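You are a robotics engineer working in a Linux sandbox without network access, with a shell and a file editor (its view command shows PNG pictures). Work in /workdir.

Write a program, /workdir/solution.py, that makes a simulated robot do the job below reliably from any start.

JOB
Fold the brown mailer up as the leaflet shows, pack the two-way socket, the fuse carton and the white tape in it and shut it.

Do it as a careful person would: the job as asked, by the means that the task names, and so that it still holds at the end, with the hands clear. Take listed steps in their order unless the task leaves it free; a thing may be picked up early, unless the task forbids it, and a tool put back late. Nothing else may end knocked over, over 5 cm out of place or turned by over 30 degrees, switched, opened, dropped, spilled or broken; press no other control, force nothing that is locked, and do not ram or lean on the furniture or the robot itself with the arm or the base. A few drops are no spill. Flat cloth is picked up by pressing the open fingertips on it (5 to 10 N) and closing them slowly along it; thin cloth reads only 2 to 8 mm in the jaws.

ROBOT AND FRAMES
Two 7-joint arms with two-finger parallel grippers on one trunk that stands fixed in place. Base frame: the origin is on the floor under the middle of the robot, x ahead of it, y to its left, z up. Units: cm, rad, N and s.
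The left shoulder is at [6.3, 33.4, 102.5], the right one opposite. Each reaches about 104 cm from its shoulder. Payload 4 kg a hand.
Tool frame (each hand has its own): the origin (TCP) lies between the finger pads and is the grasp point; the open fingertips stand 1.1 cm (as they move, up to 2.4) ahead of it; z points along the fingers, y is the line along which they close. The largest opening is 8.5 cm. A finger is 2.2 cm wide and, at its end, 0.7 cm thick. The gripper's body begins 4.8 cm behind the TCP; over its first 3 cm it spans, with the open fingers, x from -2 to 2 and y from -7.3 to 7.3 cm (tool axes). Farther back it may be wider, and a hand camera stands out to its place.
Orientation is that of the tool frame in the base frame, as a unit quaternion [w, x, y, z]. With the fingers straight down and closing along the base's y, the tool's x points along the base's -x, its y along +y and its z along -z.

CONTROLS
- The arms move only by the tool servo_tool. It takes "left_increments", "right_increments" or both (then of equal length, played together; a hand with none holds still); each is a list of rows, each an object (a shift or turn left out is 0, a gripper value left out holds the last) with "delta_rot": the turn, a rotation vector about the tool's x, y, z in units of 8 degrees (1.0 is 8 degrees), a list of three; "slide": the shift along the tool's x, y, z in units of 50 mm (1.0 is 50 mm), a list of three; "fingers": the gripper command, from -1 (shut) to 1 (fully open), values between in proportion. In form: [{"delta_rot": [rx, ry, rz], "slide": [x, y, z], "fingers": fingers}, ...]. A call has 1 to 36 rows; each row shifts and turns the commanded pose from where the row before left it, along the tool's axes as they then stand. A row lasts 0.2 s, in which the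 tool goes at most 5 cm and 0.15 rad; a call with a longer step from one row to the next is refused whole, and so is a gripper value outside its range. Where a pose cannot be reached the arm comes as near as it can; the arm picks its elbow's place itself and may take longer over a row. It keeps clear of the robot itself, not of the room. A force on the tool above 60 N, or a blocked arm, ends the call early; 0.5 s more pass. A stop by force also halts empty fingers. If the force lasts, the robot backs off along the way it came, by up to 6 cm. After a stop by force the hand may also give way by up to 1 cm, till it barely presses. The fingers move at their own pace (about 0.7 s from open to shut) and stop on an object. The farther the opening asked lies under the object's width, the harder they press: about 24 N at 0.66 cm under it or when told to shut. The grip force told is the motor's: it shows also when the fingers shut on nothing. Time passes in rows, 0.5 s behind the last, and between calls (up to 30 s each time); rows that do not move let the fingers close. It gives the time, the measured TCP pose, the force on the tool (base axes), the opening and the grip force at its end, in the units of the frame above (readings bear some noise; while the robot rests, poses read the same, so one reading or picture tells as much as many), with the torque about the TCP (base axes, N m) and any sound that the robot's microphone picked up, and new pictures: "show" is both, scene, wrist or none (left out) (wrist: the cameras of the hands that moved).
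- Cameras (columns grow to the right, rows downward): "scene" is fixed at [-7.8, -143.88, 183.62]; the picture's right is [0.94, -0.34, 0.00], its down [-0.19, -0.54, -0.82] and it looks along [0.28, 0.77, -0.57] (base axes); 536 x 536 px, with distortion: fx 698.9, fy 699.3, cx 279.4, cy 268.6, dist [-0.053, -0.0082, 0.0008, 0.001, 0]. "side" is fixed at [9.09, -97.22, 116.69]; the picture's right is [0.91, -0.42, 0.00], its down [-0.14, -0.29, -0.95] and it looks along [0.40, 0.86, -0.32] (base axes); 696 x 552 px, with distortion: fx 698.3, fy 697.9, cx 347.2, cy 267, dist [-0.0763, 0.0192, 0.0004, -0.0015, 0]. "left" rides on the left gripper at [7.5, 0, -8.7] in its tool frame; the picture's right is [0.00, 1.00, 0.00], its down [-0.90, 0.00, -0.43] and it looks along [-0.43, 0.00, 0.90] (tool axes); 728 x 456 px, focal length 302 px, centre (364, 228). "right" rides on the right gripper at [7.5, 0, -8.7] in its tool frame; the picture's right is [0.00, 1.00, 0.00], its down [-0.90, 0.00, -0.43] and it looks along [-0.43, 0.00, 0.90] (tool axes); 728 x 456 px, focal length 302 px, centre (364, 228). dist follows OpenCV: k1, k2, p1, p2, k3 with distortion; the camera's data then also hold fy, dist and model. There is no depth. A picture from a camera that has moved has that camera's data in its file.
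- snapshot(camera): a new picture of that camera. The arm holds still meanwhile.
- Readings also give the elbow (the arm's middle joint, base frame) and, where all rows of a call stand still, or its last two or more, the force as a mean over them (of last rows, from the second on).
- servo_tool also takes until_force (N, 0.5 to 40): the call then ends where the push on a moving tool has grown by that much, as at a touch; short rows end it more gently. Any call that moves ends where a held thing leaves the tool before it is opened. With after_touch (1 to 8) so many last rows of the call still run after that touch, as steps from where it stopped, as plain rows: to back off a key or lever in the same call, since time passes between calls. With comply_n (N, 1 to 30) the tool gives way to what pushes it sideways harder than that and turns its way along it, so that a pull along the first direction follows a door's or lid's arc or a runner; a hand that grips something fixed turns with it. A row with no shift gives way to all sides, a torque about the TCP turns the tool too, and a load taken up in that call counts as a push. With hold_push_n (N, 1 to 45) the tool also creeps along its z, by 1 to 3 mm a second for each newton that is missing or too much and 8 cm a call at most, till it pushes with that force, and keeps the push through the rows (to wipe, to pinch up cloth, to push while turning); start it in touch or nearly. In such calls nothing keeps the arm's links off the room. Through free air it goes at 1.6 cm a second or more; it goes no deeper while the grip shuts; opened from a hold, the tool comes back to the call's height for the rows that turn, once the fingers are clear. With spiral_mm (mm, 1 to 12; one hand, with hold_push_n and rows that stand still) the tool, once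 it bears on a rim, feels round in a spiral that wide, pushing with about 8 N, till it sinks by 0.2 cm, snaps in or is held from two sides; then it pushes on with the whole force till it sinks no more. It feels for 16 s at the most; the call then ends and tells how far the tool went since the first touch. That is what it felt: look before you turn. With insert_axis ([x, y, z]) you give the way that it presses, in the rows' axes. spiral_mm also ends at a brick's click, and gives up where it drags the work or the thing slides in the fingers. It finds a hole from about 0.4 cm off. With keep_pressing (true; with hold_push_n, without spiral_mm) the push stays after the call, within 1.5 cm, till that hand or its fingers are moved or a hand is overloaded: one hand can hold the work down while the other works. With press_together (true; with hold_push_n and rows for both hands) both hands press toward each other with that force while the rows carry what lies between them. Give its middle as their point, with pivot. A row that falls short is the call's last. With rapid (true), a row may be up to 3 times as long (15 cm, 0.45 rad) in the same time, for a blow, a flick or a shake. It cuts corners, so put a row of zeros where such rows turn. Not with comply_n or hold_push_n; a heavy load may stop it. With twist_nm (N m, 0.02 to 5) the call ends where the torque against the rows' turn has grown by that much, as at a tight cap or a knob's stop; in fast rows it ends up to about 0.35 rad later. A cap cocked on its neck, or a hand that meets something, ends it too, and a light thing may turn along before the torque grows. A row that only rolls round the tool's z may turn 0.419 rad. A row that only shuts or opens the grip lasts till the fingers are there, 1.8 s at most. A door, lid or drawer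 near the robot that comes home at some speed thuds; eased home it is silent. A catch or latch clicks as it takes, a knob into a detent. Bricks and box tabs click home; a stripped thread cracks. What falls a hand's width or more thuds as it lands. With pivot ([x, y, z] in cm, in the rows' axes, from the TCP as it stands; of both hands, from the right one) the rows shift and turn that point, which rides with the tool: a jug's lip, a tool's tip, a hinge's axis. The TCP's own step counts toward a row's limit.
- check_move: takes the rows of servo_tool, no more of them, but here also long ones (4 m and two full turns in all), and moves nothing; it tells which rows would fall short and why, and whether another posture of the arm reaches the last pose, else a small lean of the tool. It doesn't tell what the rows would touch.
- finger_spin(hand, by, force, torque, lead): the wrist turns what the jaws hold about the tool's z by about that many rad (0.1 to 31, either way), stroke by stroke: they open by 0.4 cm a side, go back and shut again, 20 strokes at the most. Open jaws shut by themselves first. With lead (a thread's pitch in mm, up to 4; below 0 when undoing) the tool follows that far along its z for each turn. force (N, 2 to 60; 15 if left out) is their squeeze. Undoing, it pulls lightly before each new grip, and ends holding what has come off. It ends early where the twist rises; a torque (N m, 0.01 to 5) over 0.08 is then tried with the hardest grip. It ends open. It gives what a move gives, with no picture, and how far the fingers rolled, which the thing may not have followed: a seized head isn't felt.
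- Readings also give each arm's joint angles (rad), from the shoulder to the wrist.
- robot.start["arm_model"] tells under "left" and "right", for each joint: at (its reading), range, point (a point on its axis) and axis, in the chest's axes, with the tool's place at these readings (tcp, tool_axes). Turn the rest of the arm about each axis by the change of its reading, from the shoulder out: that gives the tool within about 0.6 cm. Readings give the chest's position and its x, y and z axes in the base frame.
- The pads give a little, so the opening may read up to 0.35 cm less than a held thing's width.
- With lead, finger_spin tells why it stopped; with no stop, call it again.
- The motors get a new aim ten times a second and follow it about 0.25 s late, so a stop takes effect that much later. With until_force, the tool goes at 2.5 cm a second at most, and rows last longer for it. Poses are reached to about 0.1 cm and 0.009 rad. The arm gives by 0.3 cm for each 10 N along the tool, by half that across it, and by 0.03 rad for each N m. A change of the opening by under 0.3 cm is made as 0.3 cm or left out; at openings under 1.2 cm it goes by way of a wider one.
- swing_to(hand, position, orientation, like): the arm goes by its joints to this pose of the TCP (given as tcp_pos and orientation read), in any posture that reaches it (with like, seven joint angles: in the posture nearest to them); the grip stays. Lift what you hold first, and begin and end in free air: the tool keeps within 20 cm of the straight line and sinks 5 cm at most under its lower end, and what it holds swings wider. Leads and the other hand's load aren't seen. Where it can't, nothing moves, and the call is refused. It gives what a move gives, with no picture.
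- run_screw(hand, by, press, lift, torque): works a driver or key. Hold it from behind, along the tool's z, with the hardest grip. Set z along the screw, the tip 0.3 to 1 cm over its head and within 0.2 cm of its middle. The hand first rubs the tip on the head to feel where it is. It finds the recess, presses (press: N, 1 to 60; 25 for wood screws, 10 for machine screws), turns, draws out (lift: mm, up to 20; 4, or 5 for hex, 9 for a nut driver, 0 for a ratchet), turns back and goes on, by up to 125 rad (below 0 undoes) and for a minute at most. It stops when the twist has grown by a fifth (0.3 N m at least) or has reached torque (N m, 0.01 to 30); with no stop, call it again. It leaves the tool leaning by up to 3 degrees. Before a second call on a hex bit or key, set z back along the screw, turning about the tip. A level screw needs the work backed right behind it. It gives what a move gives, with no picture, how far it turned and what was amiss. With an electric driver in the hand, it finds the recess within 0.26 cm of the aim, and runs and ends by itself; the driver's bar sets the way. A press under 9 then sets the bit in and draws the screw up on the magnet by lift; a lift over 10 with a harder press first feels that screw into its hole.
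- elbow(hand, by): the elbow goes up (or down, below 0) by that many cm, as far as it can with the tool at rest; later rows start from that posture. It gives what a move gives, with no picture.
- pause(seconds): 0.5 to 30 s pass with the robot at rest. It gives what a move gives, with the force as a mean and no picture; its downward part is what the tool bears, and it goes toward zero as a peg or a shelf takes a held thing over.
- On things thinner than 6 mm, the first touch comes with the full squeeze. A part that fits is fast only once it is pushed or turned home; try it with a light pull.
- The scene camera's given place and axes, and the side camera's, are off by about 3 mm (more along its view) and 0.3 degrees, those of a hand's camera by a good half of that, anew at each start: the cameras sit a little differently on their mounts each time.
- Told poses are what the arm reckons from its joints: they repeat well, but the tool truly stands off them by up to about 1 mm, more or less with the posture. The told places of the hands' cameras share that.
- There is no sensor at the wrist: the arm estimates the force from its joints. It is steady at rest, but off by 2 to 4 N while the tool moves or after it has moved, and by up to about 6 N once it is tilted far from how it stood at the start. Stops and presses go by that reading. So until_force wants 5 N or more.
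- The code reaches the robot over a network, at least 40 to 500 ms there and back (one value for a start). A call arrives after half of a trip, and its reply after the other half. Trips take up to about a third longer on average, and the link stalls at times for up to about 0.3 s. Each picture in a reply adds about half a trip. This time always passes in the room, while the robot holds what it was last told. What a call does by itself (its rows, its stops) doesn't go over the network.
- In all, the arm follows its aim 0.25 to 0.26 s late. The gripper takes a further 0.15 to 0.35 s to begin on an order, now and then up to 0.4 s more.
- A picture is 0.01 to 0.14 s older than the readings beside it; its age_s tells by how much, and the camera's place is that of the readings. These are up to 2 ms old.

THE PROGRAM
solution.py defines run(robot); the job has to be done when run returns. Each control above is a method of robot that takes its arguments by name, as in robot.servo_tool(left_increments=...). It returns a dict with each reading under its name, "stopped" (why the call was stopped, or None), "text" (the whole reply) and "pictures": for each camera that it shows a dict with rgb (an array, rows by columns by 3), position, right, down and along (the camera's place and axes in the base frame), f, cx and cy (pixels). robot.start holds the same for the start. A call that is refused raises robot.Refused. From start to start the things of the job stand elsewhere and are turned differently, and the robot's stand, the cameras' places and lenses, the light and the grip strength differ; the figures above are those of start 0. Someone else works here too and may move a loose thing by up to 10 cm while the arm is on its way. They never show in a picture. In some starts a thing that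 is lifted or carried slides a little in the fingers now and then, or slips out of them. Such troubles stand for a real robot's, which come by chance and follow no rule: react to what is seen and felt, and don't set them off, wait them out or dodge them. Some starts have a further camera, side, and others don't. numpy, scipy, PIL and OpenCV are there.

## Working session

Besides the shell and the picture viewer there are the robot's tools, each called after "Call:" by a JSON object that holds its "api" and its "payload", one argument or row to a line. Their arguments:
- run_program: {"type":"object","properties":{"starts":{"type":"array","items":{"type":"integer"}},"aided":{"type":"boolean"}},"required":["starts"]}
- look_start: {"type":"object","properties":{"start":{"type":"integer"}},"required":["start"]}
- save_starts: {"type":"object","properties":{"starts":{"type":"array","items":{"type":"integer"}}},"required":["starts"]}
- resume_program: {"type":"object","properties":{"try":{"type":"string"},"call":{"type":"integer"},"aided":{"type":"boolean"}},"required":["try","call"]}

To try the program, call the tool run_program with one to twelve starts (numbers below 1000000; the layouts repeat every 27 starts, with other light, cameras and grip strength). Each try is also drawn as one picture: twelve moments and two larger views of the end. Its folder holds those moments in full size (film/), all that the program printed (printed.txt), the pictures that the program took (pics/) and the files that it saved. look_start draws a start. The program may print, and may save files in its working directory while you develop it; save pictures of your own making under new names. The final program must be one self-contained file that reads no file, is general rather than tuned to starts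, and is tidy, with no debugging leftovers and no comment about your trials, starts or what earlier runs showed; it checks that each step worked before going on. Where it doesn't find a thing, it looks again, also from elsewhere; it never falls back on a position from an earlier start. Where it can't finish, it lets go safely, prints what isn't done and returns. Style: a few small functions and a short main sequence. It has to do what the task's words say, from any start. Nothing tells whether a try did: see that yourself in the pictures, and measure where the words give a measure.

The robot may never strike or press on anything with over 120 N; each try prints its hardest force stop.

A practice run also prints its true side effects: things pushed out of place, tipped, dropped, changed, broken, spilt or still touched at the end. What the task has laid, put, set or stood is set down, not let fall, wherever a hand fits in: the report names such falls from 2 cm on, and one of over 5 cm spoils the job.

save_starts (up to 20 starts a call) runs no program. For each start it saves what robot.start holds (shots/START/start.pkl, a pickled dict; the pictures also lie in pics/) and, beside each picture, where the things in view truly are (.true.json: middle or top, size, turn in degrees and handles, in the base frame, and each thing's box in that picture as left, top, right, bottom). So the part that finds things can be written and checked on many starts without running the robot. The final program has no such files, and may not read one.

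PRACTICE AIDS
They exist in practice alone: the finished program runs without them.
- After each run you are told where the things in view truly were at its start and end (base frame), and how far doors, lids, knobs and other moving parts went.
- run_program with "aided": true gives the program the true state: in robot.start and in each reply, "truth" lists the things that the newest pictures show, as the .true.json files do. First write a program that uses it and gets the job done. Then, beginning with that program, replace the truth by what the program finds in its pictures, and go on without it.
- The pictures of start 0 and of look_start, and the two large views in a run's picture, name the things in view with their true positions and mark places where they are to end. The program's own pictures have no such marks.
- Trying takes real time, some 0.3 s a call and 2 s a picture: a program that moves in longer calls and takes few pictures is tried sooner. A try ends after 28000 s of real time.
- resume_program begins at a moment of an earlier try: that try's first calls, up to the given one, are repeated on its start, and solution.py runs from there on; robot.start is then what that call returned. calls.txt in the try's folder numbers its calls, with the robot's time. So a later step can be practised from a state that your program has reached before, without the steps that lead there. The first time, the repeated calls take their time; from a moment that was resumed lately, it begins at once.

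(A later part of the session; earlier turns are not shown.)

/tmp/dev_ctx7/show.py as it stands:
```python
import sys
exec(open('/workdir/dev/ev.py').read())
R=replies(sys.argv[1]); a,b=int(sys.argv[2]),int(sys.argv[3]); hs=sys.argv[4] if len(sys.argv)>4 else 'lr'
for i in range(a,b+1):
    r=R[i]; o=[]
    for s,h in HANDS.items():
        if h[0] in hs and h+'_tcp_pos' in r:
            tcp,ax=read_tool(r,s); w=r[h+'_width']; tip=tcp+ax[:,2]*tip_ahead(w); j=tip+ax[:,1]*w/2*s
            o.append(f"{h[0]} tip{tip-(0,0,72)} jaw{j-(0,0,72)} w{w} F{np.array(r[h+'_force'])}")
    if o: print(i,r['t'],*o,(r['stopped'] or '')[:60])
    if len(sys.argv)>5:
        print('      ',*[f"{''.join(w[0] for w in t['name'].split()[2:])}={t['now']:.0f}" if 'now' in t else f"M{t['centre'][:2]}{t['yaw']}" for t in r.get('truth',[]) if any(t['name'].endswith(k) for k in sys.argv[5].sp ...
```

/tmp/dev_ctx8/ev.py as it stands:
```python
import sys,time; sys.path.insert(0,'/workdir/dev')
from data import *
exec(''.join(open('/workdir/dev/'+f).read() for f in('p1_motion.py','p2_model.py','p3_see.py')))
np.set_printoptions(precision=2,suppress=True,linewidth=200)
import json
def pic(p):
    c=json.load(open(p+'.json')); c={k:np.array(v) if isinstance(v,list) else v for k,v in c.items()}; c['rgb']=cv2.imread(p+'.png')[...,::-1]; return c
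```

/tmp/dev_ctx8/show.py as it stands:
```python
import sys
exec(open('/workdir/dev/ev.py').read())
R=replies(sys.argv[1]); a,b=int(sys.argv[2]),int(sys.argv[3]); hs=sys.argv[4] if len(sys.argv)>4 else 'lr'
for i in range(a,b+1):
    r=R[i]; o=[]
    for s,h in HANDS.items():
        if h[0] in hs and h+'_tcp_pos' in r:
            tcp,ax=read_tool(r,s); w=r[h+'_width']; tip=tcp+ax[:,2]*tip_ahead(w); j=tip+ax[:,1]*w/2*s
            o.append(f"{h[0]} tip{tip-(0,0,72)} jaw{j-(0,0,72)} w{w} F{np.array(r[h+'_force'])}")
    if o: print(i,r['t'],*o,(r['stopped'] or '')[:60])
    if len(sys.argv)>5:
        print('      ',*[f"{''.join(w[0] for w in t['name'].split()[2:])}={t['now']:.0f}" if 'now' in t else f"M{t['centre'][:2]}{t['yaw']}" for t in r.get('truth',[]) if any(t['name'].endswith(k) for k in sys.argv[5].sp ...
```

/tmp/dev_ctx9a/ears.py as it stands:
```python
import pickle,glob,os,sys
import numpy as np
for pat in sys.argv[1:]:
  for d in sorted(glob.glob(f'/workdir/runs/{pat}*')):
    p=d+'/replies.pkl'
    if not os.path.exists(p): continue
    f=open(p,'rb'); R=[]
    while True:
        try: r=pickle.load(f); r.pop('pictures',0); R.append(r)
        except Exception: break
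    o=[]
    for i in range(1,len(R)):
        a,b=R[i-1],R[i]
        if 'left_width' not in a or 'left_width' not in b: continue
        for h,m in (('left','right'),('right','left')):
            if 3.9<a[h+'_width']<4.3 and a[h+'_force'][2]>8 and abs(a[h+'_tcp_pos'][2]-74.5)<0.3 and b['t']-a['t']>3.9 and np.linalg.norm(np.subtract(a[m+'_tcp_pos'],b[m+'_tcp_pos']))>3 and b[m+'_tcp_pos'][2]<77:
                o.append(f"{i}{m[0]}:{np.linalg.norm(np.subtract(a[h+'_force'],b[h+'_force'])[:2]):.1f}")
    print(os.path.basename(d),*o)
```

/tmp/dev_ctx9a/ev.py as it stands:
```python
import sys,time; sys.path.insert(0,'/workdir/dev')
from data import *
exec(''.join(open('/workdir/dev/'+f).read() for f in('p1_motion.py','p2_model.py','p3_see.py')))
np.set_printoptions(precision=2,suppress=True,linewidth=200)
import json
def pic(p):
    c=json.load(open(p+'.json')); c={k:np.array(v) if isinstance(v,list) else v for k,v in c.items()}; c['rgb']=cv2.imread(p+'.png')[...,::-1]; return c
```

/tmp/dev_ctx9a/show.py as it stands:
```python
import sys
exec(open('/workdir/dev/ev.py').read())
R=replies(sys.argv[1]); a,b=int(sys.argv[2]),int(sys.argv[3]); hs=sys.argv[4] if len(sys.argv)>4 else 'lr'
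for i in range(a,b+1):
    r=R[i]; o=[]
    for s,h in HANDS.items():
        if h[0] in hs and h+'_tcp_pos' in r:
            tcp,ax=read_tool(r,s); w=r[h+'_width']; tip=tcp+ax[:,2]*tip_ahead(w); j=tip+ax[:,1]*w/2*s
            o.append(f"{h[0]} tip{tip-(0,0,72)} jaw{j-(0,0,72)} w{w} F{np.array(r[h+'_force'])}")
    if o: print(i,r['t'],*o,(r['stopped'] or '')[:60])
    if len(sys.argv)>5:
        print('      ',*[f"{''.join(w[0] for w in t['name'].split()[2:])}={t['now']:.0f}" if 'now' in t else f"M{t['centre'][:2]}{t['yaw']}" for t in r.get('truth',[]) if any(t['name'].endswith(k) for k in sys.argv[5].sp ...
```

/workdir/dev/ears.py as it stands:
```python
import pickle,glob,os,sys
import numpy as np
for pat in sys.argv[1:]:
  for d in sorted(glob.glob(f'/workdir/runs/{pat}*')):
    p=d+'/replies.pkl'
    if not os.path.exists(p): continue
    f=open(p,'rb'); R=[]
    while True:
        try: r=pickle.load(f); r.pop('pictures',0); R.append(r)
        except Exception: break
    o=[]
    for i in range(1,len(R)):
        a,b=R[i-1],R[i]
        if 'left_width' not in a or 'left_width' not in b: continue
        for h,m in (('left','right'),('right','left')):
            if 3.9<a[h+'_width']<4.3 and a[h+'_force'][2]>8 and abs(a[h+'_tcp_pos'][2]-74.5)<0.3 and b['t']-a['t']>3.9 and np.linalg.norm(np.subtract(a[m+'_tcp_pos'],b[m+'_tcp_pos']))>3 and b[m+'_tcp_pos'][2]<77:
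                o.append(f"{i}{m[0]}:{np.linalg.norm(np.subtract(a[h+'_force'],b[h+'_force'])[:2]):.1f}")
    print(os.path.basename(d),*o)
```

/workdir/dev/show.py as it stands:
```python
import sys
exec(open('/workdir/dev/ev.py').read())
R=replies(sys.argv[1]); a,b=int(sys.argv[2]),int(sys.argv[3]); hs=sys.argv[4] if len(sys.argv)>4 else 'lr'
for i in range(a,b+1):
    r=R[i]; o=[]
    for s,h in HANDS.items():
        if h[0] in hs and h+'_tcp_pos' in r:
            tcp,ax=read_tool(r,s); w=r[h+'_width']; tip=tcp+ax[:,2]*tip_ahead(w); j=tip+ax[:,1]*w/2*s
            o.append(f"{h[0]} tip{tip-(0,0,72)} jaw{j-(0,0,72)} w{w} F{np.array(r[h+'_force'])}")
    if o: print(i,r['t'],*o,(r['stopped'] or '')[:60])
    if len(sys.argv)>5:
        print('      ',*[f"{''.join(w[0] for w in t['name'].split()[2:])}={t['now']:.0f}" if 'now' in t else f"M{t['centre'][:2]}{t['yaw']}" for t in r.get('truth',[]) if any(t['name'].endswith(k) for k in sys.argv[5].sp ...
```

Call:
{"api": "run_program", "payload": {
  "starts": [22,23,24,25,26,31,40],
  "aided": true
}}

```text
start 22: the program ran to its end; ended at 1308 s after 486 calls; force stops 0; side effects: none; picture: runs/063_start22/film.png
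truly, at the start (base frame, cm): brown mailer middle [43.3, -8.1, 72.1], turned -112.0 degrees; two-way socket middle [60.6, -19.7, 73.3], turned 62.0 degrees; brown mailer inside top [43.7, -8.3, 72.3], turned -112.0 degrees; fuse carton middle [71.9, -31.6, 72.9], turned -5.0 degrees; white tape middle [61.6, 15.4, 72.9], turned 137.0 degrees; brown mailer left inner wall middle [50.8, 10.3, 72.1], turned to -0.0 degrees (shut 90.0, open 0.0); brown mailer left wall top middle [49.5, 7.1, 72.1], turned to -0.0 degrees (shut 90.0, open 0.0); brown mailer left outer wall middle [48.2, 3.9, 72.1], turned to -0.0 degrees (shut 90.0, open 0.0); brown mailer left back ear middle [55.8, -0.3, 72.1], turned to 0.0 degrees (shut 90.0, open 0.0); brown mailer left front ear middle [39.8, 6.2, 72.2], turned to -0.0 degrees (shut 90.0, open 0.0); brown mailer right lid wing middle [55.3, -24.9, 72.1], turned to 0.0 degrees (shut 90.0, open 0.0); brown mailer right back ear middle [46.8, -22.5, 72.1], turned to 0.0 degrees (shut 90.0, open 0.0); brown mailer left lid wing middle [63.6, -4.5, 72.1], turned to 0.0 degrees (shut 90.0, open 0.0); brown mailer right inner wall middle [35.8, -26.6, 72.1], turned to 0.0 degrees (shut 90.0, open 0.0); brown mailer right wall top middle [37.1, -23.4, 72.1], turned to 0.0 degrees (shut 90.0, open 0.0); brown mailer back wall middle [51.5, -11.5, 72.1], turned to -0.0 degrees (shut 90.0, open 0.0)
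truly, at the end (base frame, cm): brown mailer middle [53.1, -0.3, 72.1], turned -90.0 degrees; two-way socket middle [53.8, -6.2, 73.3], turned 0.0 degrees; brown mailer inside top [53.5, -0.3, 72.3], turned -90.0 degrees; fuse carton middle [53.9, 5.6, 73.2], turned -179.0 degrees; white tape middle [53.5, -0.3, 73.2], turned -38.0 degrees; red plug shell middle [64.8, 57.9, 74.2], turned -90.0 degrees
truly, parts that move: brown mailer left inner wall turns from 90 (shut) to 0 (open) degrees: -0 at the start, -0 to 140.9 on the way, 90.3 at the end; brown mailer left wall top turns from 90 (shut) to 0 (open) degrees: -0 at the start, -0 to 92.1 on the way, 89 at the end; brown mailer left outer wall turns from 90 (shut) to 0 (open) degrees: -0 at the start, -0 to 90.5 on the way, 89.6 at the end; brown mailer left back ear turns from 90 (shut) to 0 (open) degrees: 0 at the start, -48.2 to 145.4 on the way, 89.5 at the end; brown mailer left front ear turns from 90 (shut) to 0 (open) degrees: -0 at the start, -40.6 to 152.1 on the way, 89.5 at the end; brown mailer right lid wing turns from 90 (shut) to 0 (open) degrees: 0 at the start, 0 to 159.2 on the way, 89 at the end; brown mailer right back ear turns from 90 (shut) to 0 (open) degrees: 0 at the start, -48.2 to 144.9 on the way, 89.5 at the end; brown mailer left lid wing turns from 90 (shut) to 0 (open) degrees: 0 at the start, -20 to 160.6 on the way, 95.5 at the end
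The mailer is folded, packed and shut.

start 23: the program ran to its end; ended at 1358 s after 508 calls; force stops 0; side effects: none; picture: runs/063_start23/film.png
truly, at the start (base frame, cm): brown mailer middle [45.9, 3.8, 72.2], turned -131.0 degrees; two-way socket middle [48.7, -26.1, 73.0], turned -8.0 degrees; brown mailer inside top [46.2, 3.5, 72.3], turned -131.0 degrees; fuse carton middle [59.1, -26.4, 72.9], turned 39.0 degrees; white tape middle [58.3, 29.2, 72.9], turned 149.0 degrees; brown mailer left front ear middle [47.3, 18.5, 72.2], turned to -0.0 degrees (shut 90.0, open 0.0); brown mailer left wall top middle [56.8, 16.2, 72.2], turned to -0.0 degrees (shut 90.0, open 0.0); brown mailer left outer wall middle [54.5, 13.5, 72.2], turned to 0.0 degrees (shut 90.0, open 0.0); brown mailer left inner wall middle [59.0, 18.7, 72.2], turned to -0.0 degrees (shut 90.0, open 0.0); brown mailer front wall middle [39.3, 9.6, 72.2], turned to -0.0 degrees (shut 90.0, open 0.0); brown mailer right lid wing middle [51.8, -16.0, 72.2], turned to -0.0 degrees (shut 90.0, open 0.0); brown mailer left back ear middle [60.3, 7.1, 72.2], turned to -0.0 degrees (shut 90.0, open 0.0); brown mailer right back ear middle [44.5, -11.0, 72.2], turned to -0.0 degrees (shut 90.0, open 0.0); mailer leaflet middle [80.7, 13.5, 85.3], turned -70.0 degrees; brown mailer back wall middle [52.5, -2.0, 72.2], turned to 0.0 degrees (shut 90.0, open 0.0); brown mailer lid middle [59.0, -7.7, 72.2], turned to -0.0 degrees (shut 90.0, open 0.0)
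truly, at the end (base frame, cm): brown mailer middle [53.0, -0.3, 72.1], turned -89.0 degrees; two-way socket middle [54.0, -6.4, 73.3], turned -179.0 degrees; brown mailer inside top [53.4, -0.3, 72.3], turned -89.0 degrees; fuse carton middle [53.5, 5.2, 73.2], turned -179.0 degrees; white tape middle [53.4, -0.4, 73.2], turned -27.0 degrees; red plug shell middle [54.8, 62.9, 74.2], turned -90.0 degrees; yellow plug shell middle [62.1, 62.9, 74.2], turned -70.0 degrees; green plug shell middle [54.8, 70.2, 74.2], turned -50.0 degrees
truly, parts that move: brown mailer left front ear turns from 90 (shut) to 0 (open) degrees: -0 at the start, -31.2 to 149.5 on the way, 89.5 at the end; brown mailer left wall top turns from 90 (shut) to 0 (open) degrees: -0 at the start, -0 to 93.8 on the way, 90.8 at the end; brown mailer left outer wall turns from 90 (shut) to 0 (open) degrees: 0 at the start, 0 to 90.5 on the way, 89.6 at the end; brown mailer left inner wall turns from 90 (shut) to 0 (open) degrees: -0 at the start, -0 to 137.2 on the way, 88.6 at the end; brown mailer front wall turns from 90 (shut) to 0 (open) degrees: -0 at the start, -0 to 147.8 on the way, 89.2 at the end; brown mailer right lid wing turns from 90 (shut) to 0 (open) degrees: -0 at the start, -0 to 156 on the way, 89 at the end; brown mailer left back ear turns from 90 (shut) to 0 (open) degrees: -0 at the start, -46.8 to 144.9 on the way, 89.5 at the end; brown mailer right back ear turns from 90 (shut) to 0 (open) degrees: -0 at the start, -46.8 to 143 on the way, 89.5 at the end
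The mailer is folded, packed and shut.

start 24: the program ran to its end; ended at 1593 s after 602 calls; force stops 0; side effects: none; picture: runs/063_start24/film.png
truly, at the start (base frame, cm): brown mailer middle [52.9, -4.5, 72.2], turned -47.0 degrees; two-way socket middle [69.8, -31.8, 73.0], turned 53.0 degrees; brown mailer inside top [53.2, -4.3, 72.3], turned -47.0 degrees; fuse carton middle [49.4, -30.5, 72.9], turned 111.0 degrees; white tape middle [56.7, 24.9, 72.9], turned -97.0 degrees; brown mailer left back ear middle [51.0, 10.1, 72.2], turned to -0.0 degrees (shut 90.0, open 0.0); brown mailer left lid wing middle [58.0, 15.5, 72.2], turned to -0.0 degrees (shut 90.0, open 0.0); brown mailer back wall middle [59.3, 1.5, 72.2], turned to 0.0 degrees (shut 90.0, open 0.0); brown mailer left outer wall middle [44.0, 4.9, 72.2], turned to 0.0 degrees (shut 90.0, open 0.0); brown mailer left wall top middle [41.6, 7.4, 72.2], turned to -0.0 degrees (shut 90.0, open 0.0); brown mailer lid middle [65.6, 7.5, 72.2], turned to -0.0 degrees (shut 90.0, open 0.0); brown mailer left inner wall middle [39.2, 9.9, 72.2], turned to -0.0 degrees (shut 90.0, open 0.0); brown mailer right front ear middle [54.9, -19.2, 72.2], turned to -0.0 degrees (shut 90.0, open 0.0); brown mailer tuck flap middle [71.6, 13.2, 72.1], turned to 0.0 degrees (shut 90.0, open 0.0); brown mailer left front ear middle [38.4, -1.8, 72.2], turned to -0.0 degrees (shut 90.0, open 0.0); brown mailer right inner wall middle [66.7, -19.0, 72.2], turned to -0.0 degrees (shut 90.0, open 0.0)
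truly, at the end (base frame, cm): brown mailer middle [53.0, 0.0, 72.1], turned -90.0 degrees; two-way socket middle [53.5, -6.0, 73.3], turned 0.0 degrees; brown mailer inside top [53.4, 0.0, 72.3], turned -90.0 degrees; fuse carton middle [53.3, 5.7, 73.2], turned 2.0 degrees; white tape middle [53.6, -0.1, 73.2], turned 89.0 degrees; red plug shell middle [64.8, 57.9, 74.2], turned -90.0 degrees
truly, parts that move: brown mailer left back ear turns from 90 (shut) to 0 (open) degrees: -0 at the start, -40.8 to 144.1 on the way, 89.5 at the end; brown mailer left lid wing turns from 90 (shut) to 0 (open) degrees: -0 at the start, -19.7 to 155.6 on the way, 92.8 at the end; brown mailer back wall turns from 90 (shut) to 0 (open) degrees: 0 at the start, 0 to 151.2 on the way, 91 at the end; brown mailer left outer wall turns from 90 (shut) to 0 (open) degrees: 0 at the start, 0 to 90.5 on the way, 89.6 at the end; brown mailer left wall top turns from 90 (shut) to 0 (open) degrees: -0 at the start, -0 to 93.6 on the way, 90.6 at the end; brown mailer lid turns from 90 (shut) to 0 (open) degrees: -0 at the start, -25.6 to 88.8 on the way, 88.7 at the end; brown mailer left inner wall turns from 90 (shut) to 0 (open) degrees: -0 at the start, -0 to 138.4 on the way, 88.7 at the end; brown mailer right front ear turns from 90 (shut) to 0 (open) degrees: -0 at the start, -39.4 to 149 on the way, 89.5 at the end
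The mailer is folded, packed and shut.

start 25: the program ran to its end; ended at 1327 s after 486 calls; force stops 0; side effects: none; picture: runs/063_start25/film.png
truly, at the start (base frame, cm): brown mailer middle [37.2, 3.7, 72.1], turned -62.0 degrees; two-way socket middle [65.1, -32.5, 73.0], turned 41.0 degrees; brown mailer inside top [37.6, 3.9, 72.3], turned -62.0 degrees; fuse carton middle [62.4, -18.4, 72.9], turned 82.0 degrees; white tape middle [58.3, 31.0, 72.9], turned 99.0 degrees; brown mailer left lid wing middle [47.5, 21.7, 72.1], turned to 0.0 degrees (shut 90.0, open 0.0); brown mailer lid middle [52.6, 11.9, 72.1], turned to -0.0 degrees (shut 90.0, open 0.0); brown mailer tuck flap middle [59.9, 15.8, 72.1], turned to -0.0 degrees (shut 90.0, open 0.0); brown mailer left back ear middle [39.2, 18.4, 72.1], turned to 0.0 degrees (shut 90.0, open 0.0); brown mailer back wall middle [45.0, 7.9, 72.1], turned to -0.0 degrees (shut 90.0, open 0.0); brown mailer right lid wing middle [57.8, 2.2, 72.1], turned to 0.0 degrees (shut 90.0, open 0.0); brown mailer left outer wall middle [31.1, 15.2, 72.1], turned to -0.0 degrees (shut 90.0, open 0.0); brown mailer right inner wall middle [46.6, -13.8, 72.1], turned to 0.0 degrees (shut 90.0, open 0.0); brown mailer left wall top middle [29.5, 18.3, 72.1], turned to 0.0 degrees (shut 90.0, open 0.0); brown mailer right wall top middle [45.0, -10.8, 72.1], turned to 0.0 degrees (shut 90.0, open 0.0); brown mailer right back ear middle [50.5, -2.8, 72.1], turned to 0.0 degrees (shut 90.0, open 0.0)
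truly, at the end (base frame, cm): brown mailer middle [53.0, -0.5, 72.1], turned -90.0 degrees; two-way socket middle [53.1, -6.5, 73.3], turned 0.0 degrees; brown mailer inside top [53.4, -0.5, 72.3], turned -90.0 degrees; fuse carton middle [53.3, 4.9, 73.2], turned 1.0 degrees; white tape middle [53.0, -0.6, 73.2], turned -84.0 degrees; red plug shell middle [59.8, 57.9, 74.2], turned -90.0 degrees; green plug shell middle [59.8, 65.2, 74.2], turned -50.0 degrees; yellow plug shell middle [67.1, 57.9, 74.2], turned -70.0 degrees
truly, parts that move: brown mailer left lid wing turns from 90 (shut) to 0 (open) degrees: 0 at the start, -20.6 to 158 on the way, 94.3 at the end; brown mailer lid turns from 90 (shut) to 0 (open) degrees: -0 at the start, -32.4 to 89.8 on the way, 89.8 at the end; brown mailer tuck flap turns from 90 (shut) to 0 (open) degrees: -0 at the start, -0.2 to 121.1 on the way, 89.9 at the end; brown mailer left back ear turns from 90 (shut) to 0 (open) degrees: 0 at the start, -47.2 to 143.2 on the way, 89.5 at the end; brown mailer back wall turns from 90 (shut) to 0 (open) degrees: -0 at the start, -0 to 152.9 on the way, 91.1 at the end; brown mailer right lid wing turns from 90 (shut) to 0 (open) degrees: 0 at the start, 0 to 158.7 on the way, 91.4 at the end; brown mailer left outer wall turns from 90 (shut) to 0 (open) degrees: -0 at the start, -0 to 90.6 on the way, 89.6 at the end; brown mailer right inner wall turns from 90 (shut) to 0 (open) degrees: 0 at the start, 0 to 140.7 on the way, 88.7 at the end
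The mailer is folded, packed and shut.

start 26: the program ran to its end; ended at 1347 s after 484 calls; force stops 0; side effects: none; picture: runs/063_start26/film.png
truly, at the start (base frame, cm): brown mailer middle [38.5, -7.9, 72.1], turned -83.0 degrees; two-way socket middle [51.6, -28.4, 73.0], turned -84.0 degrees; brown mailer inside top [38.9, -7.8, 72.3], turned -83.0 degrees; fuse carton middle [59.6, -33.5, 72.9], turned 129.0 degrees; white tape middle [63.9, 10.7, 72.9], turned -151.0 degrees; brown mailer left lid wing middle [54.6, 5.1, 72.1], turned to 0.0 degrees (shut 90.0, open 0.0); brown mailer left back ear middle [45.8, 5.0, 72.1], turned to 0.0 degrees (shut 90.0, open 0.0); brown mailer lid middle [55.9, -5.9, 72.1], turned to -0.0 degrees (shut 90.0, open 0.0); brown mailer left wall top middle [36.6, 8.5, 72.1], turned to 0.0 degrees (shut 90.0, open 0.0); brown mailer left outer wall middle [37.0, 5.0, 72.1], turned to -0.0 degrees (shut 90.0, open 0.0); brown mailer left inner wall middle [36.2, 11.9, 72.1], turned to 0.0 degrees (shut 90.0, open 0.0); brown mailer back wall middle [47.3, -6.9, 72.1], turned to -0.0 degrees (shut 90.0, open 0.0); brown mailer tuck flap middle [64.1, -4.9, 72.1], turned to -0.0 degrees (shut 90.0, open 0.0); brown mailer left front ear middle [28.6, 3.0, 72.1], turned to -0.0 degrees (shut 90.0, open 0.0); brown mailer right inner wall middle [40.8, -27.7, 72.1], turned to 0.0 degrees (shut 90.0, open 0.0); brown mailer right lid wing middle [57.2, -16.8, 72.1], turned to 0.0 degrees (shut 90.0, open 0.0)
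truly, at the end (base frame, cm): brown mailer middle [52.9, -0.8, 72.1], turned -90.0 degrees; two-way socket middle [53.5, -6.7, 73.3], turned 180.0 degrees; brown mailer inside top [53.3, -0.8, 72.3], turned -90.0 degrees; fuse carton middle [53.4, 4.7, 73.2], turned -179.0 degrees; white tape middle [53.2, -0.9, 73.2], turned 35.0 degrees; red plug shell middle [59.9, 47.9, 74.2], turned -90.0 degrees; green plug shell middle [59.8, 55.2, 74.2], turned -50.0 degrees; yellow plug shell middle [67.1, 47.9, 74.2], turned -70.0 degrees; blue plug shell middle [67.1, 55.2, 74.2], turned -30.0 degrees
truly, parts that move: brown mailer left lid wing turns from 90 (shut) to 0 (open) degrees: 0 at the start, -20.5 to 155.2 on the way, 92.5 at the end; brown mailer left back ear turns from 90 (shut) to 0 (open) degrees: 0 at the start, -43.5 to 148.1 on the way, 89.5 at the end; brown mailer lid turns from 90 (shut) to 0 (open) degrees: -0 at the start, -26.6 to 90.2 on the way, 90.2 at the end; brown mailer left wall top turns from 90 (shut) to 0 (open) degrees: 0 at the start, 0 to 93.9 on the way, 90.9 at the end; brown mailer left outer wall turns from 90 (shut) to 0 (open) degrees: -0 at the start, -0 to 90.5 on the way, 89.6 at the end; brown mailer left inner wall turns from 90 (shut) to 0 (open) degrees: 0 at the start, 0 to 138.5 on the way, 88.5 at the end; brown mailer back wall turns from 90 (shut) to 0 (open) degrees: -0 at the start, -0 to 151.9 on the way, 91 at the end; brown mailer tuck flap turns from 90 (shut) to 0 (open) degrees: -0 at the start, -0.5 to 120.2 on the way, 89.4 at the end
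The mailer is folded, packed and shut.

start 31: the program ran to its end; ended at 1327 s after 465 calls; force stops 0; side effects: none; picture: runs/063_start31/film.png
truly, at the start (base frame, cm): brown mailer middle [53.9, -11.9, 72.1], turned -102.0 degrees; two-way socket middle [47.8, -39.9, 73.0], turned 170.0 degrees; brown mailer inside top [54.3, -12.0, 72.3], turned -102.0 degrees; fuse carton middle [62.6, -35.1, 72.9], turned -49.0 degrees; white tape middle [63.3, 23.0, 72.9], turned 0.0 degrees; brown mailer left inner wall middle [58.2, 7.6, 72.1], turned to 0.0 degrees (shut 90.0, open 0.0); brown mailer left wall top middle [57.4, 4.2, 72.1], turned to 0.0 degrees (shut 90.0, open 0.0); brown mailer left outer wall middle [56.7, 0.8, 72.1], turned to -0.0 degrees (shut 90.0, open 0.0); brown mailer left front ear middle [48.0, 1.7, 72.1], turned to -0.0 degrees (shut 90.0, open 0.0); brown mailer right inner wall middle [49.7, -31.3, 72.1], turned to 0.0 degrees (shut 90.0, open 0.0); brown mailer right wall top middle [50.4, -28.0, 72.1], turned to 0.0 degrees (shut 90.0, open 0.0); brown mailer left back ear middle [64.9, -2.0, 72.1], turned to 0.0 degrees (shut 90.0, open 0.0); brown mailer right outer wall middle [51.1, -24.6, 72.1], turned to -0.0 degrees (shut 90.0, open 0.0); brown mailer right back ear middle [59.8, -25.5, 72.1], turned to 0.0 degrees (shut 90.0, open 0.0); brown mailer front wall middle [45.3, -10.0, 72.1], turned to 0.0 degrees (shut 90.0, open 0.0); brown mailer right front ear middle [42.9, -21.8, 72.1], turned to -0.0 degrees (shut 90.0, open 0.0)
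truly, at the end (base frame, cm): brown mailer middle [53.1, -0.7, 72.1], turned -90.0 degrees; two-way socket middle [53.4, -6.5, 73.3], turned 0.0 degrees; brown mailer inside top [53.5, -0.7, 72.3], turned -90.0 degrees; fuse carton middle [53.1, 4.9, 73.2], turned -179.0 degrees; white tape middle [53.2, -0.7, 73.2], turned -178.0 degrees
truly, parts that move: brown mailer left inner wall turns from 90 (shut) to 0 (open) degrees: 0 at the start, 0 to 138.8 on the way, 88.5 at the end; brown mailer left wall top turns from 90 (shut) to 0 (open) degrees: 0 at the start, -0.1 to 94 on the way, 90.8 at the end; brown mailer left outer wall turns from 90 (shut) to 0 (open) degrees: -0 at the start, -0 to 90.5 on the way, 89.6 at the end; brown mailer left front ear turns from 90 (shut) to 0 (open) degrees: -0 at the start, -43.2 to 149 on the way, 89.5 at the end; brown mailer right inner wall turns from 90 (shut) to 0 (open) degrees: 0 at the start, 0 to 139.3 on the way, 91.5 at the end; brown mailer right wall top turns from 90 (shut) to 0 (open) degrees: 0 at the start, -0.6 to 89.7 on the way, 87.8 at the end; brown mailer left back ear turns from 90 (shut) to 0 (open) degrees: 0 at the start, -43.6 to 145.5 on the way, 89.5 at the end; brown mailer right outer wall turns from 90 (shut) to 0 (open) degrees: -0 at the start, -0 to 90.5 on the way, 89.6 at the end
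The mailer is folded, packed and shut.

start 40: the program ran to its end; ended at 1512 s after 507 calls; force stops 0; side effects: none; picture: runs/063_start40/film.png
truly, at the start (base frame, cm): brown mailer middle [53.1, -6.7, 72.2], turned -88.0 degrees; two-way socket middle [58.7, -30.3, 73.3], turned 30.0 degrees; brown mailer inside top [53.5, -6.7, 72.3], turned -88.0 degrees; fuse carton middle [80.9, -22.6, 72.9], turned -116.0 degrees; white tape middle [66.5, 26.7, 72.9], turned -165.0 degrees; brown mailer left front ear middle [44.1, 5.0, 72.2], turned to -0.0 degrees (shut 90.0, open 0.0); brown mailer left wall top middle [52.6, 9.7, 72.2], turned to -0.0 degrees (shut 90.0, open 0.0); brown mailer left inner wall middle [52.5, 13.2, 72.2], turned to -0.0 degrees (shut 90.0, open 0.0); brown mailer left outer wall middle [52.7, 6.2, 72.2], turned to -0.0 degrees (shut 90.0, open 0.0); brown mailer right inner wall middle [53.8, -26.6, 72.2], turned to -0.0 degrees (shut 90.0, open 0.0); brown mailer right wall top middle [53.7, -23.2, 72.2], turned to -0.0 degrees (shut 90.0, open 0.0); brown mailer right front ear middle [44.9, -19.0, 72.2], turned to -0.0 degrees (shut 90.0, open 0.0); brown mailer right outer wall middle [53.6, -19.7, 72.2], turned to 0.0 degrees (shut 90.0, open 0.0); brown mailer left back ear middle [61.4, 5.5, 72.1], turned to 0.0 degrees (shut 90.0, open 0.0); brown mailer front wall middle [44.4, -7.0, 72.2], turned to -0.0 degrees (shut 90.0, open 0.0); brown mailer right back ear middle [62.2, -18.4, 72.1], turned to 0.0 degrees (shut 90.0, open 0.0)
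truly, at the end (base frame, cm): brown mailer middle [53.0, -0.5, 72.1], turned -90.0 degrees; two-way socket middle [53.8, -6.5, 73.3], turned 180.0 degrees; brown mailer inside top [53.4, -0.5, 72.3], turned -90.0 degrees; fuse carton middle [53.7, 5.0, 73.2], turned 1.0 degrees; white tape middle [53.7, -0.6, 73.2], turned 12.0 degrees
truly, parts that move: brown mailer left front ear turns from 90 (shut) to 0 (open) degrees: -0 at the start, -45.1 to 148.4 on the way, 89.5 at the end; brown mailer left wall top turns from 90 (shut) to 0 (open) degrees: -0 at the start, -0 to 91.5 on the way, 88.4 at the end; brown mailer left inner wall turns from 90 (shut) to 0 (open) degrees: -0 at the start, -0 to 140.1 on the way, 91 at the end; brown mailer left outer wall turns from 90 (shut) to 0 (open) degrees: -0 at the start, -0 to 90.5 on the way, 89.6 at the end; brown mailer right inner wall turns from 90 (shut) to 0 (open) degrees: -0 at the start, -0 to 140.4 on the way, 87.5 at the end; brown mailer right wall top turns from 90 (shut) to 0 (open) degrees: -0 at the start, -0.6 to 94 on the way, 91.9 at the end; brown mailer right front ear turns from 90 (shut) to 0 (open) degrees: -0 at the start, -45.1 to 145.6 on the way, 89.5 at the end; brown mailer right outer wall turns from 90 (shut) to 0 (open) degrees: 0 at the start, -0.1 to 90.5 on the way, 89.6 at the end
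The mailer is folded, packed and shut.
```

```bash
cd /workdir; dev/lg 063 | grep -v "pick .* True\|look_for\|slide_blank\|in hand\|as much as" | cut -c1-150; python3 dev/ears.py 063; grep -h "LOOK" runs/063*/log.txt | grep "tuck:[89]\|lid:[89]" | cut -c1-200; python3 - <<'E'
import cv2,glob,numpy as np
ims=[]
for d in sorted(glob.glob('/workdir/runs/063*')):
    a=cv2.imread(d+'/film.png'); ims.append(cv2.resize(a[600:,120:520],(300,300),interpolation=cv2.INTER_AREA))
while len(ims)%4: ims.append(0*ims[0])
cv2.imwrite('/tmp/a.png',np.vstack([np.hstack(ims[i:i+4]) for i in range(0,len(ims),4)]))
E
ls runs/063_start22/film
```

```text
== 063_start22
pinch 1.08
pinch 1.15
The mailer is folded, packed and shut.
== 063_start23
pinch 1.73
pinch 1.73
The mailer is folded, packed and shut.
== 063_start24
#146 LOOK BAD lid:0 back:0 lw:5 rbe:1 lbe:2 0.97 fit  e(0.16,0.20,0.2) box  e(0.21,0.00,1.0)
pinch 1.6
pinch 1.68
#374 pick right socket False w=6.16
#400 put_in False
  !! ['stopped in row 8 (right hand): the held thing left the tool; 
#444 put_in False
The mailer is folded, packed and shut.
== 063_start25
pinch 1.12
pinch 1.32
The mailer is folded, packed and shut.
== 063_start26
pinch 1.76
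pinch 1.6
The mailer is folded, packed and shut.
== 063_start31
pinch 1.64
pinch 1.68
The mailer is folded, packed and shut.
== 063_start40
pinch 1.41
pinch 1.11
The mailer is folded, packed and shut.
063_start22 154r:0.2 159r:0.3 180l:0.5 185l:0.6
063_start23 176r:0.4 181r:0.0 202l:0.5 207l:0.2
063_start24 197r:0.2 202r:0.2 223l:0.3 228l:0.2
063_start25 154r:0.3 159r:0.2 180l:0.3 185l:0.2
063_start26 154r:0.3 159r:0.1 180l:0.3 185l:0.2
063_start31 132r:0.1 137r:0.1 158l:0.3 163l:0.1
063_start40 176r:0.4 181r:0.1 202l:0.3 207l:0.2
#483 LOOK ok lid:88 tuck:90 0.87 fit  e(-0.05,-0.11,2.4) box  e(-0.10,-0.11,0.0) M(-0.1,0.1) y0 lbe=90 lfe=90 liw=90 lwing=96 low=90 lwt=89 rfe=90 riw=88 rwing=89 row=90 rwt=91
#505 LOOK ok lid:90 tuck:90 0.91 fit  e(-0.15,-0.06,0.2) box  e(0.00,-0.26,-1.0) M(-0.3,0.0) y1 lbe=90 lfe=90 liw=89 lwing=92 low=90 lwt=91 rfe=90 riw=88 rwing=89 row=90 rwt=92
#599 LOOK ok lid:90 tuck:90 0.91 fit  e(0.00,0.24,0.0) box  e(0.00,0.04,0.0) M(0.0,-0.0) y0 lfe=90 liw=89 lwing=93 low=90 lwt=91 rbe=90 rfe=90 riw=89 rwing=94 row=90 rwt=90
#411 LOOK ok lid:5 tuck:99 0.76 fit  e(0.00,-0.02,0.0) box  e(0.00,-0.02,0.0) M(-0.0,0.0) y0 lbe=90 lfe=90 liw=89 lwing=-3 low=90 lwt=90 rfe=90 riw=88 row=90 rwt=91
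#483 LOOK ok lid:89 tuck:90 0.89 fit  e(-0.20,-0.12,1.0) box  e(0.00,-0.02,0.0) M(-0.0,0.0) y0 lfe=90 liw=90 lwing=94 low=90 lwt=90 rbe=90 rfe=90 riw=89 rwing=91 row=90 rwt=91
#481 LOOK ok lid:90 tuck:90 0.94 fit  e(0.00,-0.22,0.8) box  e(0.10,0.18,0.0) M(0.2,-0.1) y0 lfe=90 liw=88 lwing=92 low=90 lwt=91 rbe=90 rfe=90 riw=90 rwing=95 row=90 rwt=90
#462 LOOK ok lid:90 tuck:90 0.89 fit  e(0.05,0.02,1.2) box  e(-0.10,0.22,0.0) M(0.2,0.1) y0 lfe=90 liw=88 lwing=91 low=90 lwt=91 rbe=90 rfe=90 riw=92 rwing=94 row=90 rwt=88
#504 LOOK ok lid:90 tuck:90 0.89 fit  e(0.20,-0.29,-0.4) box  e(0.00,0.01,0.0) M(0.0,-0.0) y0 lbe=90 lfe=90 liw=91 lwing=93 low=90 lwt=88 rfe=90 riw=88 rwing=93 row=90 rwt=92
00_0s.png
01_45s.png
02_86s.png
03_146s.png
04_211s.png
05_296s.png
06_432s.png
07_597s.png
08_782s.png
09_964s.png
10_1136s.png
11_1308s.png
```

View /tmp/a.png

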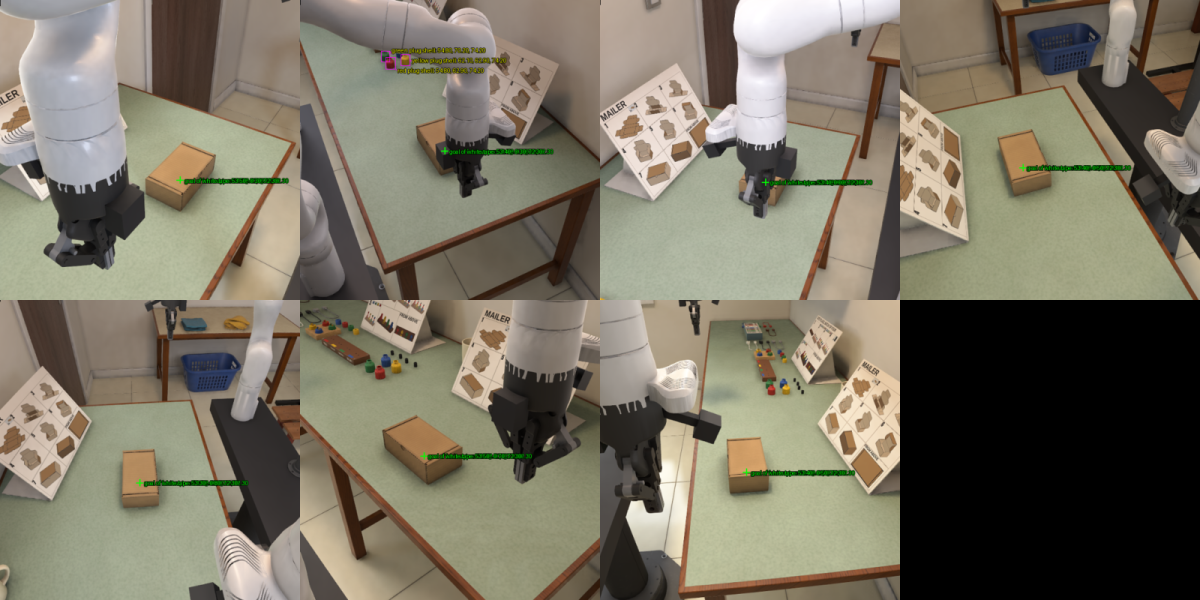

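```bash
cd /workdir; cat runs/063_start24/log.txt | sed -E 's/ M\(.* y-?[0-9]+ / /' | cut -c1-170 | grep -v "^pressed\|^pinch\|heard" | head -64; python3 dev/show.py 063_start24 112 134 lr "left lid wing" | cut -c1-200 | grep -v "^ *$"
```

```text
#12 read_scene (53.2,-4.6,-47) e(0.30,-0.10,0.2) edge 32 two-(69.9,-31.4,232) fuse(49.5,-30.3,110) whit(57.0,24.8,-10)
#12 find_spot 1 [ 51. -36.]
#19 pick right fuse carton True w=4.00
#34 read_scene (53.2,-4.4,-47) e(0.30,0.05,0.2) edge 32 two-(69.9,-31.4,234) fuse(50.7,-35.3,112) whit(57.0,24.9,-10)
#34 find_spot -1 [54. 30.]
#41 pick left white tape True w=4.72
#56 read_scene (53.2,-4.5,-47) e(0.30,0.00,0.2) edge 32 two-(69.8,-31.4,234) fuse(50.7,-35.4,112) whit(54.3,29.6,-10)
#65 slide_blank (53.2,-4.5,-47)(45.1,-0.0,-90)(45.1,-0.0,-90)
#77 read_scene (45.6,0.1,-89) e(0.25,0.10,0.2) edge 32 two-(69.8,-31.4,232) fuse(50.7,-35.4,112) whit(54.3,29.6,-10)
prise -0.16 -0.23
#104 LOOK ok lid:0 front:90 rfe:-19 lfe:-22 0.97 fit  e(0.19,0.11,0.0) box  e(0.14,0.11,-1.8) fw=89 lfe=-20 rfe=-20
prise -0.30 -0.01
#146 LOOK BAD lid:0 back:0 lw:5 rbe:1 lbe:2 0.97 fit  e(0.16,0.20,0.2) box  e(0.21,0.00,1.0) fw=89 lfe=-20 rfe=-20
prise -0.43 -0.01
#188 LOOK ok lid:2 back:89 lw:14 rbe:-18 lbe:-18 0.97 fit  e(0.02,0.17,0.2) box  e(0.47,-0.13,0.2) lbe=-20 lfe=-19 lwing=17 rbe=-20 rfe=-19
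#214 LOOK ok lid:-13 front:82 rfe:88 rbe:88 0.97 fit  e(0.12,0.17,0.2) box  e(0.02,0.17,0.2) lfe=-19 lwing=17 rbe=87 rfe=88
#240 LOOK ok lid:-11 front:84 lfe:88 lbe:88 0.97 fit  e(0.22,0.17,0.2) box  e(0.22,0.17,0.2) lfe=87 lwing=17 rbe=87 rfe=88
#265 LOOK ok lid:-14 front:91 lw:-0 0.97 fit  e(0.17,0.17,0.2) box  e(0.22,0.17,0.2) lfe=87 lwing=-2 rbe=87 rfe=88
prise -0.25 -0.03
#305 LOOK ok lid:-13 ro:94 rt:90 ri:90 0.96 fit  e(0.16,0.14,0.0) box  e(0.16,0.04,-0.8) lbe=85 lfe=87 lwing=-2 rfe=90 riw=88 row=90 rwt=91
prise -0.37 -0.08
#345 LOOK ok lid:-10 lo:90 lt:90 li:90 0.95 fit  e(0.19,0.24,0.6) box  e(0.09,-0.01,0.0) lbe=90 lfe=90 liw=87 lwing=-2 low=90 lwt=92 rfe=90 riw=89 row=90 rwt=91
#364 LOOK ok lid:-11 0.92 fit  e(0.10,0.24,0.0) box  e(0.20,-0.06,0.0) lfe=90 liw=88 lwing=-2 low=90 lwt=91 rbe=90 rfe=90 riw=89 row=90 rwt=91
#374 pick right two-way socket False w=6.16
#388 look_for two-way socket [29.14 24.8 ] 230 e(0.00,0.30,0.0)
#396 pick right two-way socket True w=6.21
#400 put_in False
#414 look_for two-way socket [21.84 -6.  ] 230 e(0.10,0.30,0.0)
#422 pick right two-way socket True w=3.68
in hand two-way socket -0.40 [ 0.21  0.03 -0.42]
#429 put_in True
#435 look_for two-way socket [5.35 0.15] 180 e(-0.05,0.19,1.0)
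#443 pick right fuse carton True w=4.00
  !! ['stopped in row 8 (right hand): the held thing left the tool; the commanded pose is now the measured one']
#444 put_in False
#458 look_for fuse carton [31.24 -6.1 ] 112 e(0.00,0.40,0.0)
#466 pick right fuse carton True w=4.00
in hand fuse carton 0.30 [ 0.09  0.16 -0.45]
#473 put_in True
#479 look_for fuse carton [-5.4   0.25] 2 e(0.05,0.04,1.0)
#487 pick left white tape True w=4.72
in hand white tape 0.00 [-0.12  0.12 -0.1 ]
#494 put_in True
#498 look_for white tape [-0.1   0.25] -10 e(-0.15,0.14,0.0)
#506 LOOK ok lid:-11 0.78 fit  e(0.15,0.24,0.0) box  e(0.20,-0.06,0.0) lfe=90 liw=88 lwing=-2 low=90 lwt=91 rbe=90 rfe=90 riw=89 row=90 rwt=91
#527 LOOK ok lid:2 tuck:57 0.75 fit  e(0.10,0.24,0.8) box  e(-0.10,-0.06,0.0) lbe=90 lfe=90 liw=88 lwing=-2 low=90 lwt=91 rfe=90 riw=89 row=90 rwt=91
#548 LOOK ok lid:2 rw:92 0.81 fit  e(0.20,0.24,0.8) box  e(0.00,-0.06,0.0) lbe=90 lfe=90 liw=88 lwing=-2 low=90 lwt=91 rfe=90 riw=89 rwing=94 row=90 rwt=90
#569 LOOK ok lid:1 lw:92 0.84 fit  e(0.05,0.29,0.4) box  e(0.00,0.14,0.0) lfe=90 liw=89 lwing=93 low=90 lwt=91 rbe=90 rfe=90 riw=89 rwing=94 row=90 rwt=90
#599 LOOK ok lid:90 tuck:90 0.91 fit  e(0.00,0.24,0.0) box  e(0.00,0.04,0.0) lfe=90 liw=89 lwing=93 low=90 lwt=91 rbe=90 rfe=90 riw=89 rwing=94 row=90 rwt=90
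The mailer is folded, packed and shut.
112 240.5 r tip[65.06 -4.91  0.23] jaw[65.06 -4.91  0.23] w0.0 F[ 0.8  0.3 14.4] l tip[64.06 12.28  1.06] jaw[63.84 16.53  0.8 ] w8.51 F[ 0.1  0.  -0.1] 
       llw=0
113 242.7 r tip[65.06 -4.91  0.23] jaw[65.06 -4.91  0.23] w0.0 F[ 0.8  0.3 14.6] l tip[64.18 10.74  0.21] jaw[63.94 15.   -0.  ] w8.56 F[-1.4  5.5  2.9] 
       llw=-0
114 246.2 r tip[65.05 -4.92  0.23] jaw[65.05 -4.92  0.23] w0.0 F[ 0.5  0.  14.8] l tip[64.23  9.55  3.83] jaw[64.01 13.74  3.13] w8.51 F[ 0.1  0.5 -0.4] 
       llw=4
115 249.8 r tip[65.05 -4.92  0.22] jaw[65.05 -4.92  0.22] w0.0 F[ 0.4  0.1 14.9] l tip[64.2   9.55  3.83] jaw[63.98 13.74  3.13] w8.51 F[ 0.3  0.3 -0.4] 
       llw=4
116 252.4 r tip[65.04 -4.92  0.22] jaw[65.04 -4.92  0.22] w0.0 F[ 0.5  0.  14.8] l tip[64.09 12.31  3.77] jaw[63.87 16.5   3.07] w8.51 F[ 0.2 -0.1 -0.1] 
       llw=4
117 254.0 r tip[65.04 -5.22 10.39] jaw[65.04 -5.22 10.39] w0.0 F[-0.3  1.2 -1.2] l tip[64.09 12.31  3.73] jaw[63.87 16.5   3.03] w8.51 F[ 0.2  0.1 -0.2] 
       llw=4
118 256.9 r tip[46.6  -2.16  1.42] jaw[46.38  2.09  1.42] w8.51 F[-2.8 -1.   1.4] l tip[64.08 12.31  3.74] jaw[63.86 16.5   3.04] w8.51 F[-0.1  0.1  0.1] 
       llw=4
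119 258.3 r tip[46.64 -2.16  0.52] jaw[46.42  2.12  0.52] w8.56 F[-6.3 -5.5 19. ] l tip[64.07 12.31  3.76] jaw[63.85 16.5   3.06] w8.51 F[0.1 0.2 0.1] 
       llw=4
120 259.1 r tip[46.64 -2.19  0.53] jaw[46.41  2.08  0.54] w8.56 F[ 0.2 -0.4 17.3] l tip[64.07 12.32  3.75] jaw[63.85 16.51  3.05] w8.51 F[-0.1  0.1  0. ] 
       llw=4
121 262.0 r tip[46.64 -2.2   0.53] jaw[46.41  2.07  0.54] w8.56 F[ 0.1 -0.5 17.3] l tip[63.99 13.78  4.73] jaw[63.88 16.02  1.12] w8.51 F[-1.5 -0.6 -0.5] 
       llw=4
122 266.4 r tip[46.58 -2.32  0.51] jaw[46.38  1.98  0.53] w8.61 F[-0.5 -1.5 18.1] l tip[62.65  8.32  6.74] jaw[63.5   9.37  2.7 ] w8.51 F[-3.  -0.2 -0.8] 
       llw=4
123 271.6 r tip[46.58 -2.31  0.51] jaw[46.38  1.99  0.53] w8.61 F[ 0.  -1.1 17. ] l tip[45.05  8.74 12.08] jaw[49.27  8.66 12.58] w8.51 F[-1.2 -1.5 -0.1] 
124 280.2 r tip[46.57 -2.31  0.51] jaw[46.36  1.99  0.53] w8.61 F[-0.5 -1.5 17.9] l tip[44.98  8.73 12.1 ] jaw[49.21  8.64 12.59] w8.51 F[-1.  -1.2 -0.4] 
125 283.8 r tip[46.57 -2.31  0.51] jaw[46.36  1.99  0.53] w8.61 F[-0.7 -1.5 18. ] l tip[56.77  8.49 11.96] jaw[59.89  9.14  9.14] w8.51 F[-2.6 -0.2 -0.5] 
       llw=4
126 285.0 r tip[46.57 -2.31  0.51] jaw[46.36  1.99  0.53] w8.61 F[-0.7 -1.6 18.2] l tip[56.3  18.   11.88] jaw[59.41 18.66  9.06] w8.51 F[-1.5 -0.5 -0.9] 
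       llw=4
127 287.4 r tip[46.62 -2.11 10.54] jaw[46.4   2.14 10.54] w8.51 F[-2.  -0.6 -0.8] l tip[56.32 17.87 11.87] jaw[59.43 18.53  9.05] w8.51 F[-1.7 -0.5 -1. ] 
       llw=4
128 295.1 r tip[ 46.72 -18.65   8.72] jaw[ 42.54 -19.42   8.59] w8.51 F[-2.7 -1.3  0.8] l tip[56.32 17.87 11.87] jaw[59.43 18.53  9.05] w8.51 F[-1.1 -0.6 -1. ] 
       llw=4
129 296.5 r tip[ 46.93 -18.77   1.36] jaw[ 42.68 -18.99   1.38] w8.51 F[-1.8 -0.7 -1.1] l tip[56.31 17.87 11.87] jaw[59.42 18.53  9.05] w8.51 F[-1.1 -0.5 -1.2] 
       llw=4
130 297.9 r tip[ 47.01 -18.74   0.45] jaw[ 42.73 -18.96   0.45] w8.56 F[-6.1 -3.  23.5] l tip[56.28 17.88 11.89] jaw[59.39 18.54  9.07] w8.51 F[-1.2 -0.6 -1.4] 
       llw=4
131 298.7 r tip[ 46.97 -18.74   0.45] jaw[ 42.7  -18.95   0.43] w8.56 F[-0.3 -0.1 20.8] l tip[56.31 17.89 11.88] jaw[59.42 18.55  9.06] w8.51 F[-1.2 -0.6 -1.4] 
       llw=4
132 302.1 r tip[ 46.95 -18.73   0.45] jaw[ 42.68 -18.94   0.43] w8.56 F[-0.5 -0.2 20.9] l tip[58.41 16.42  6.01] jaw[58.41 16.42  6.01] w0.0 F[-0.9  0.7 -0.8] 
       llw=4
133 309.6 r tip[ 46.95 -18.74   0.44] jaw[ 42.68 -18.95   0.42] w8.56 F[-1.3 -0.9 21.5] l tip[48.43  6.88  5.3 ] jaw[48.43  6.88  5.3 ] w0.0 F[-1.   0.8 -0.2] 
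134 314.6 r tip[ 46.94 -18.74   0.44] jaw[ 42.67 -18.95   0.42] w8.56 F[-1.3 -0.9 21.5] l tip[46.21  6.77  2.86] jaw[46.21  6.77  2.86] w0.0 F[-1.3  0.7  0. ] 
```

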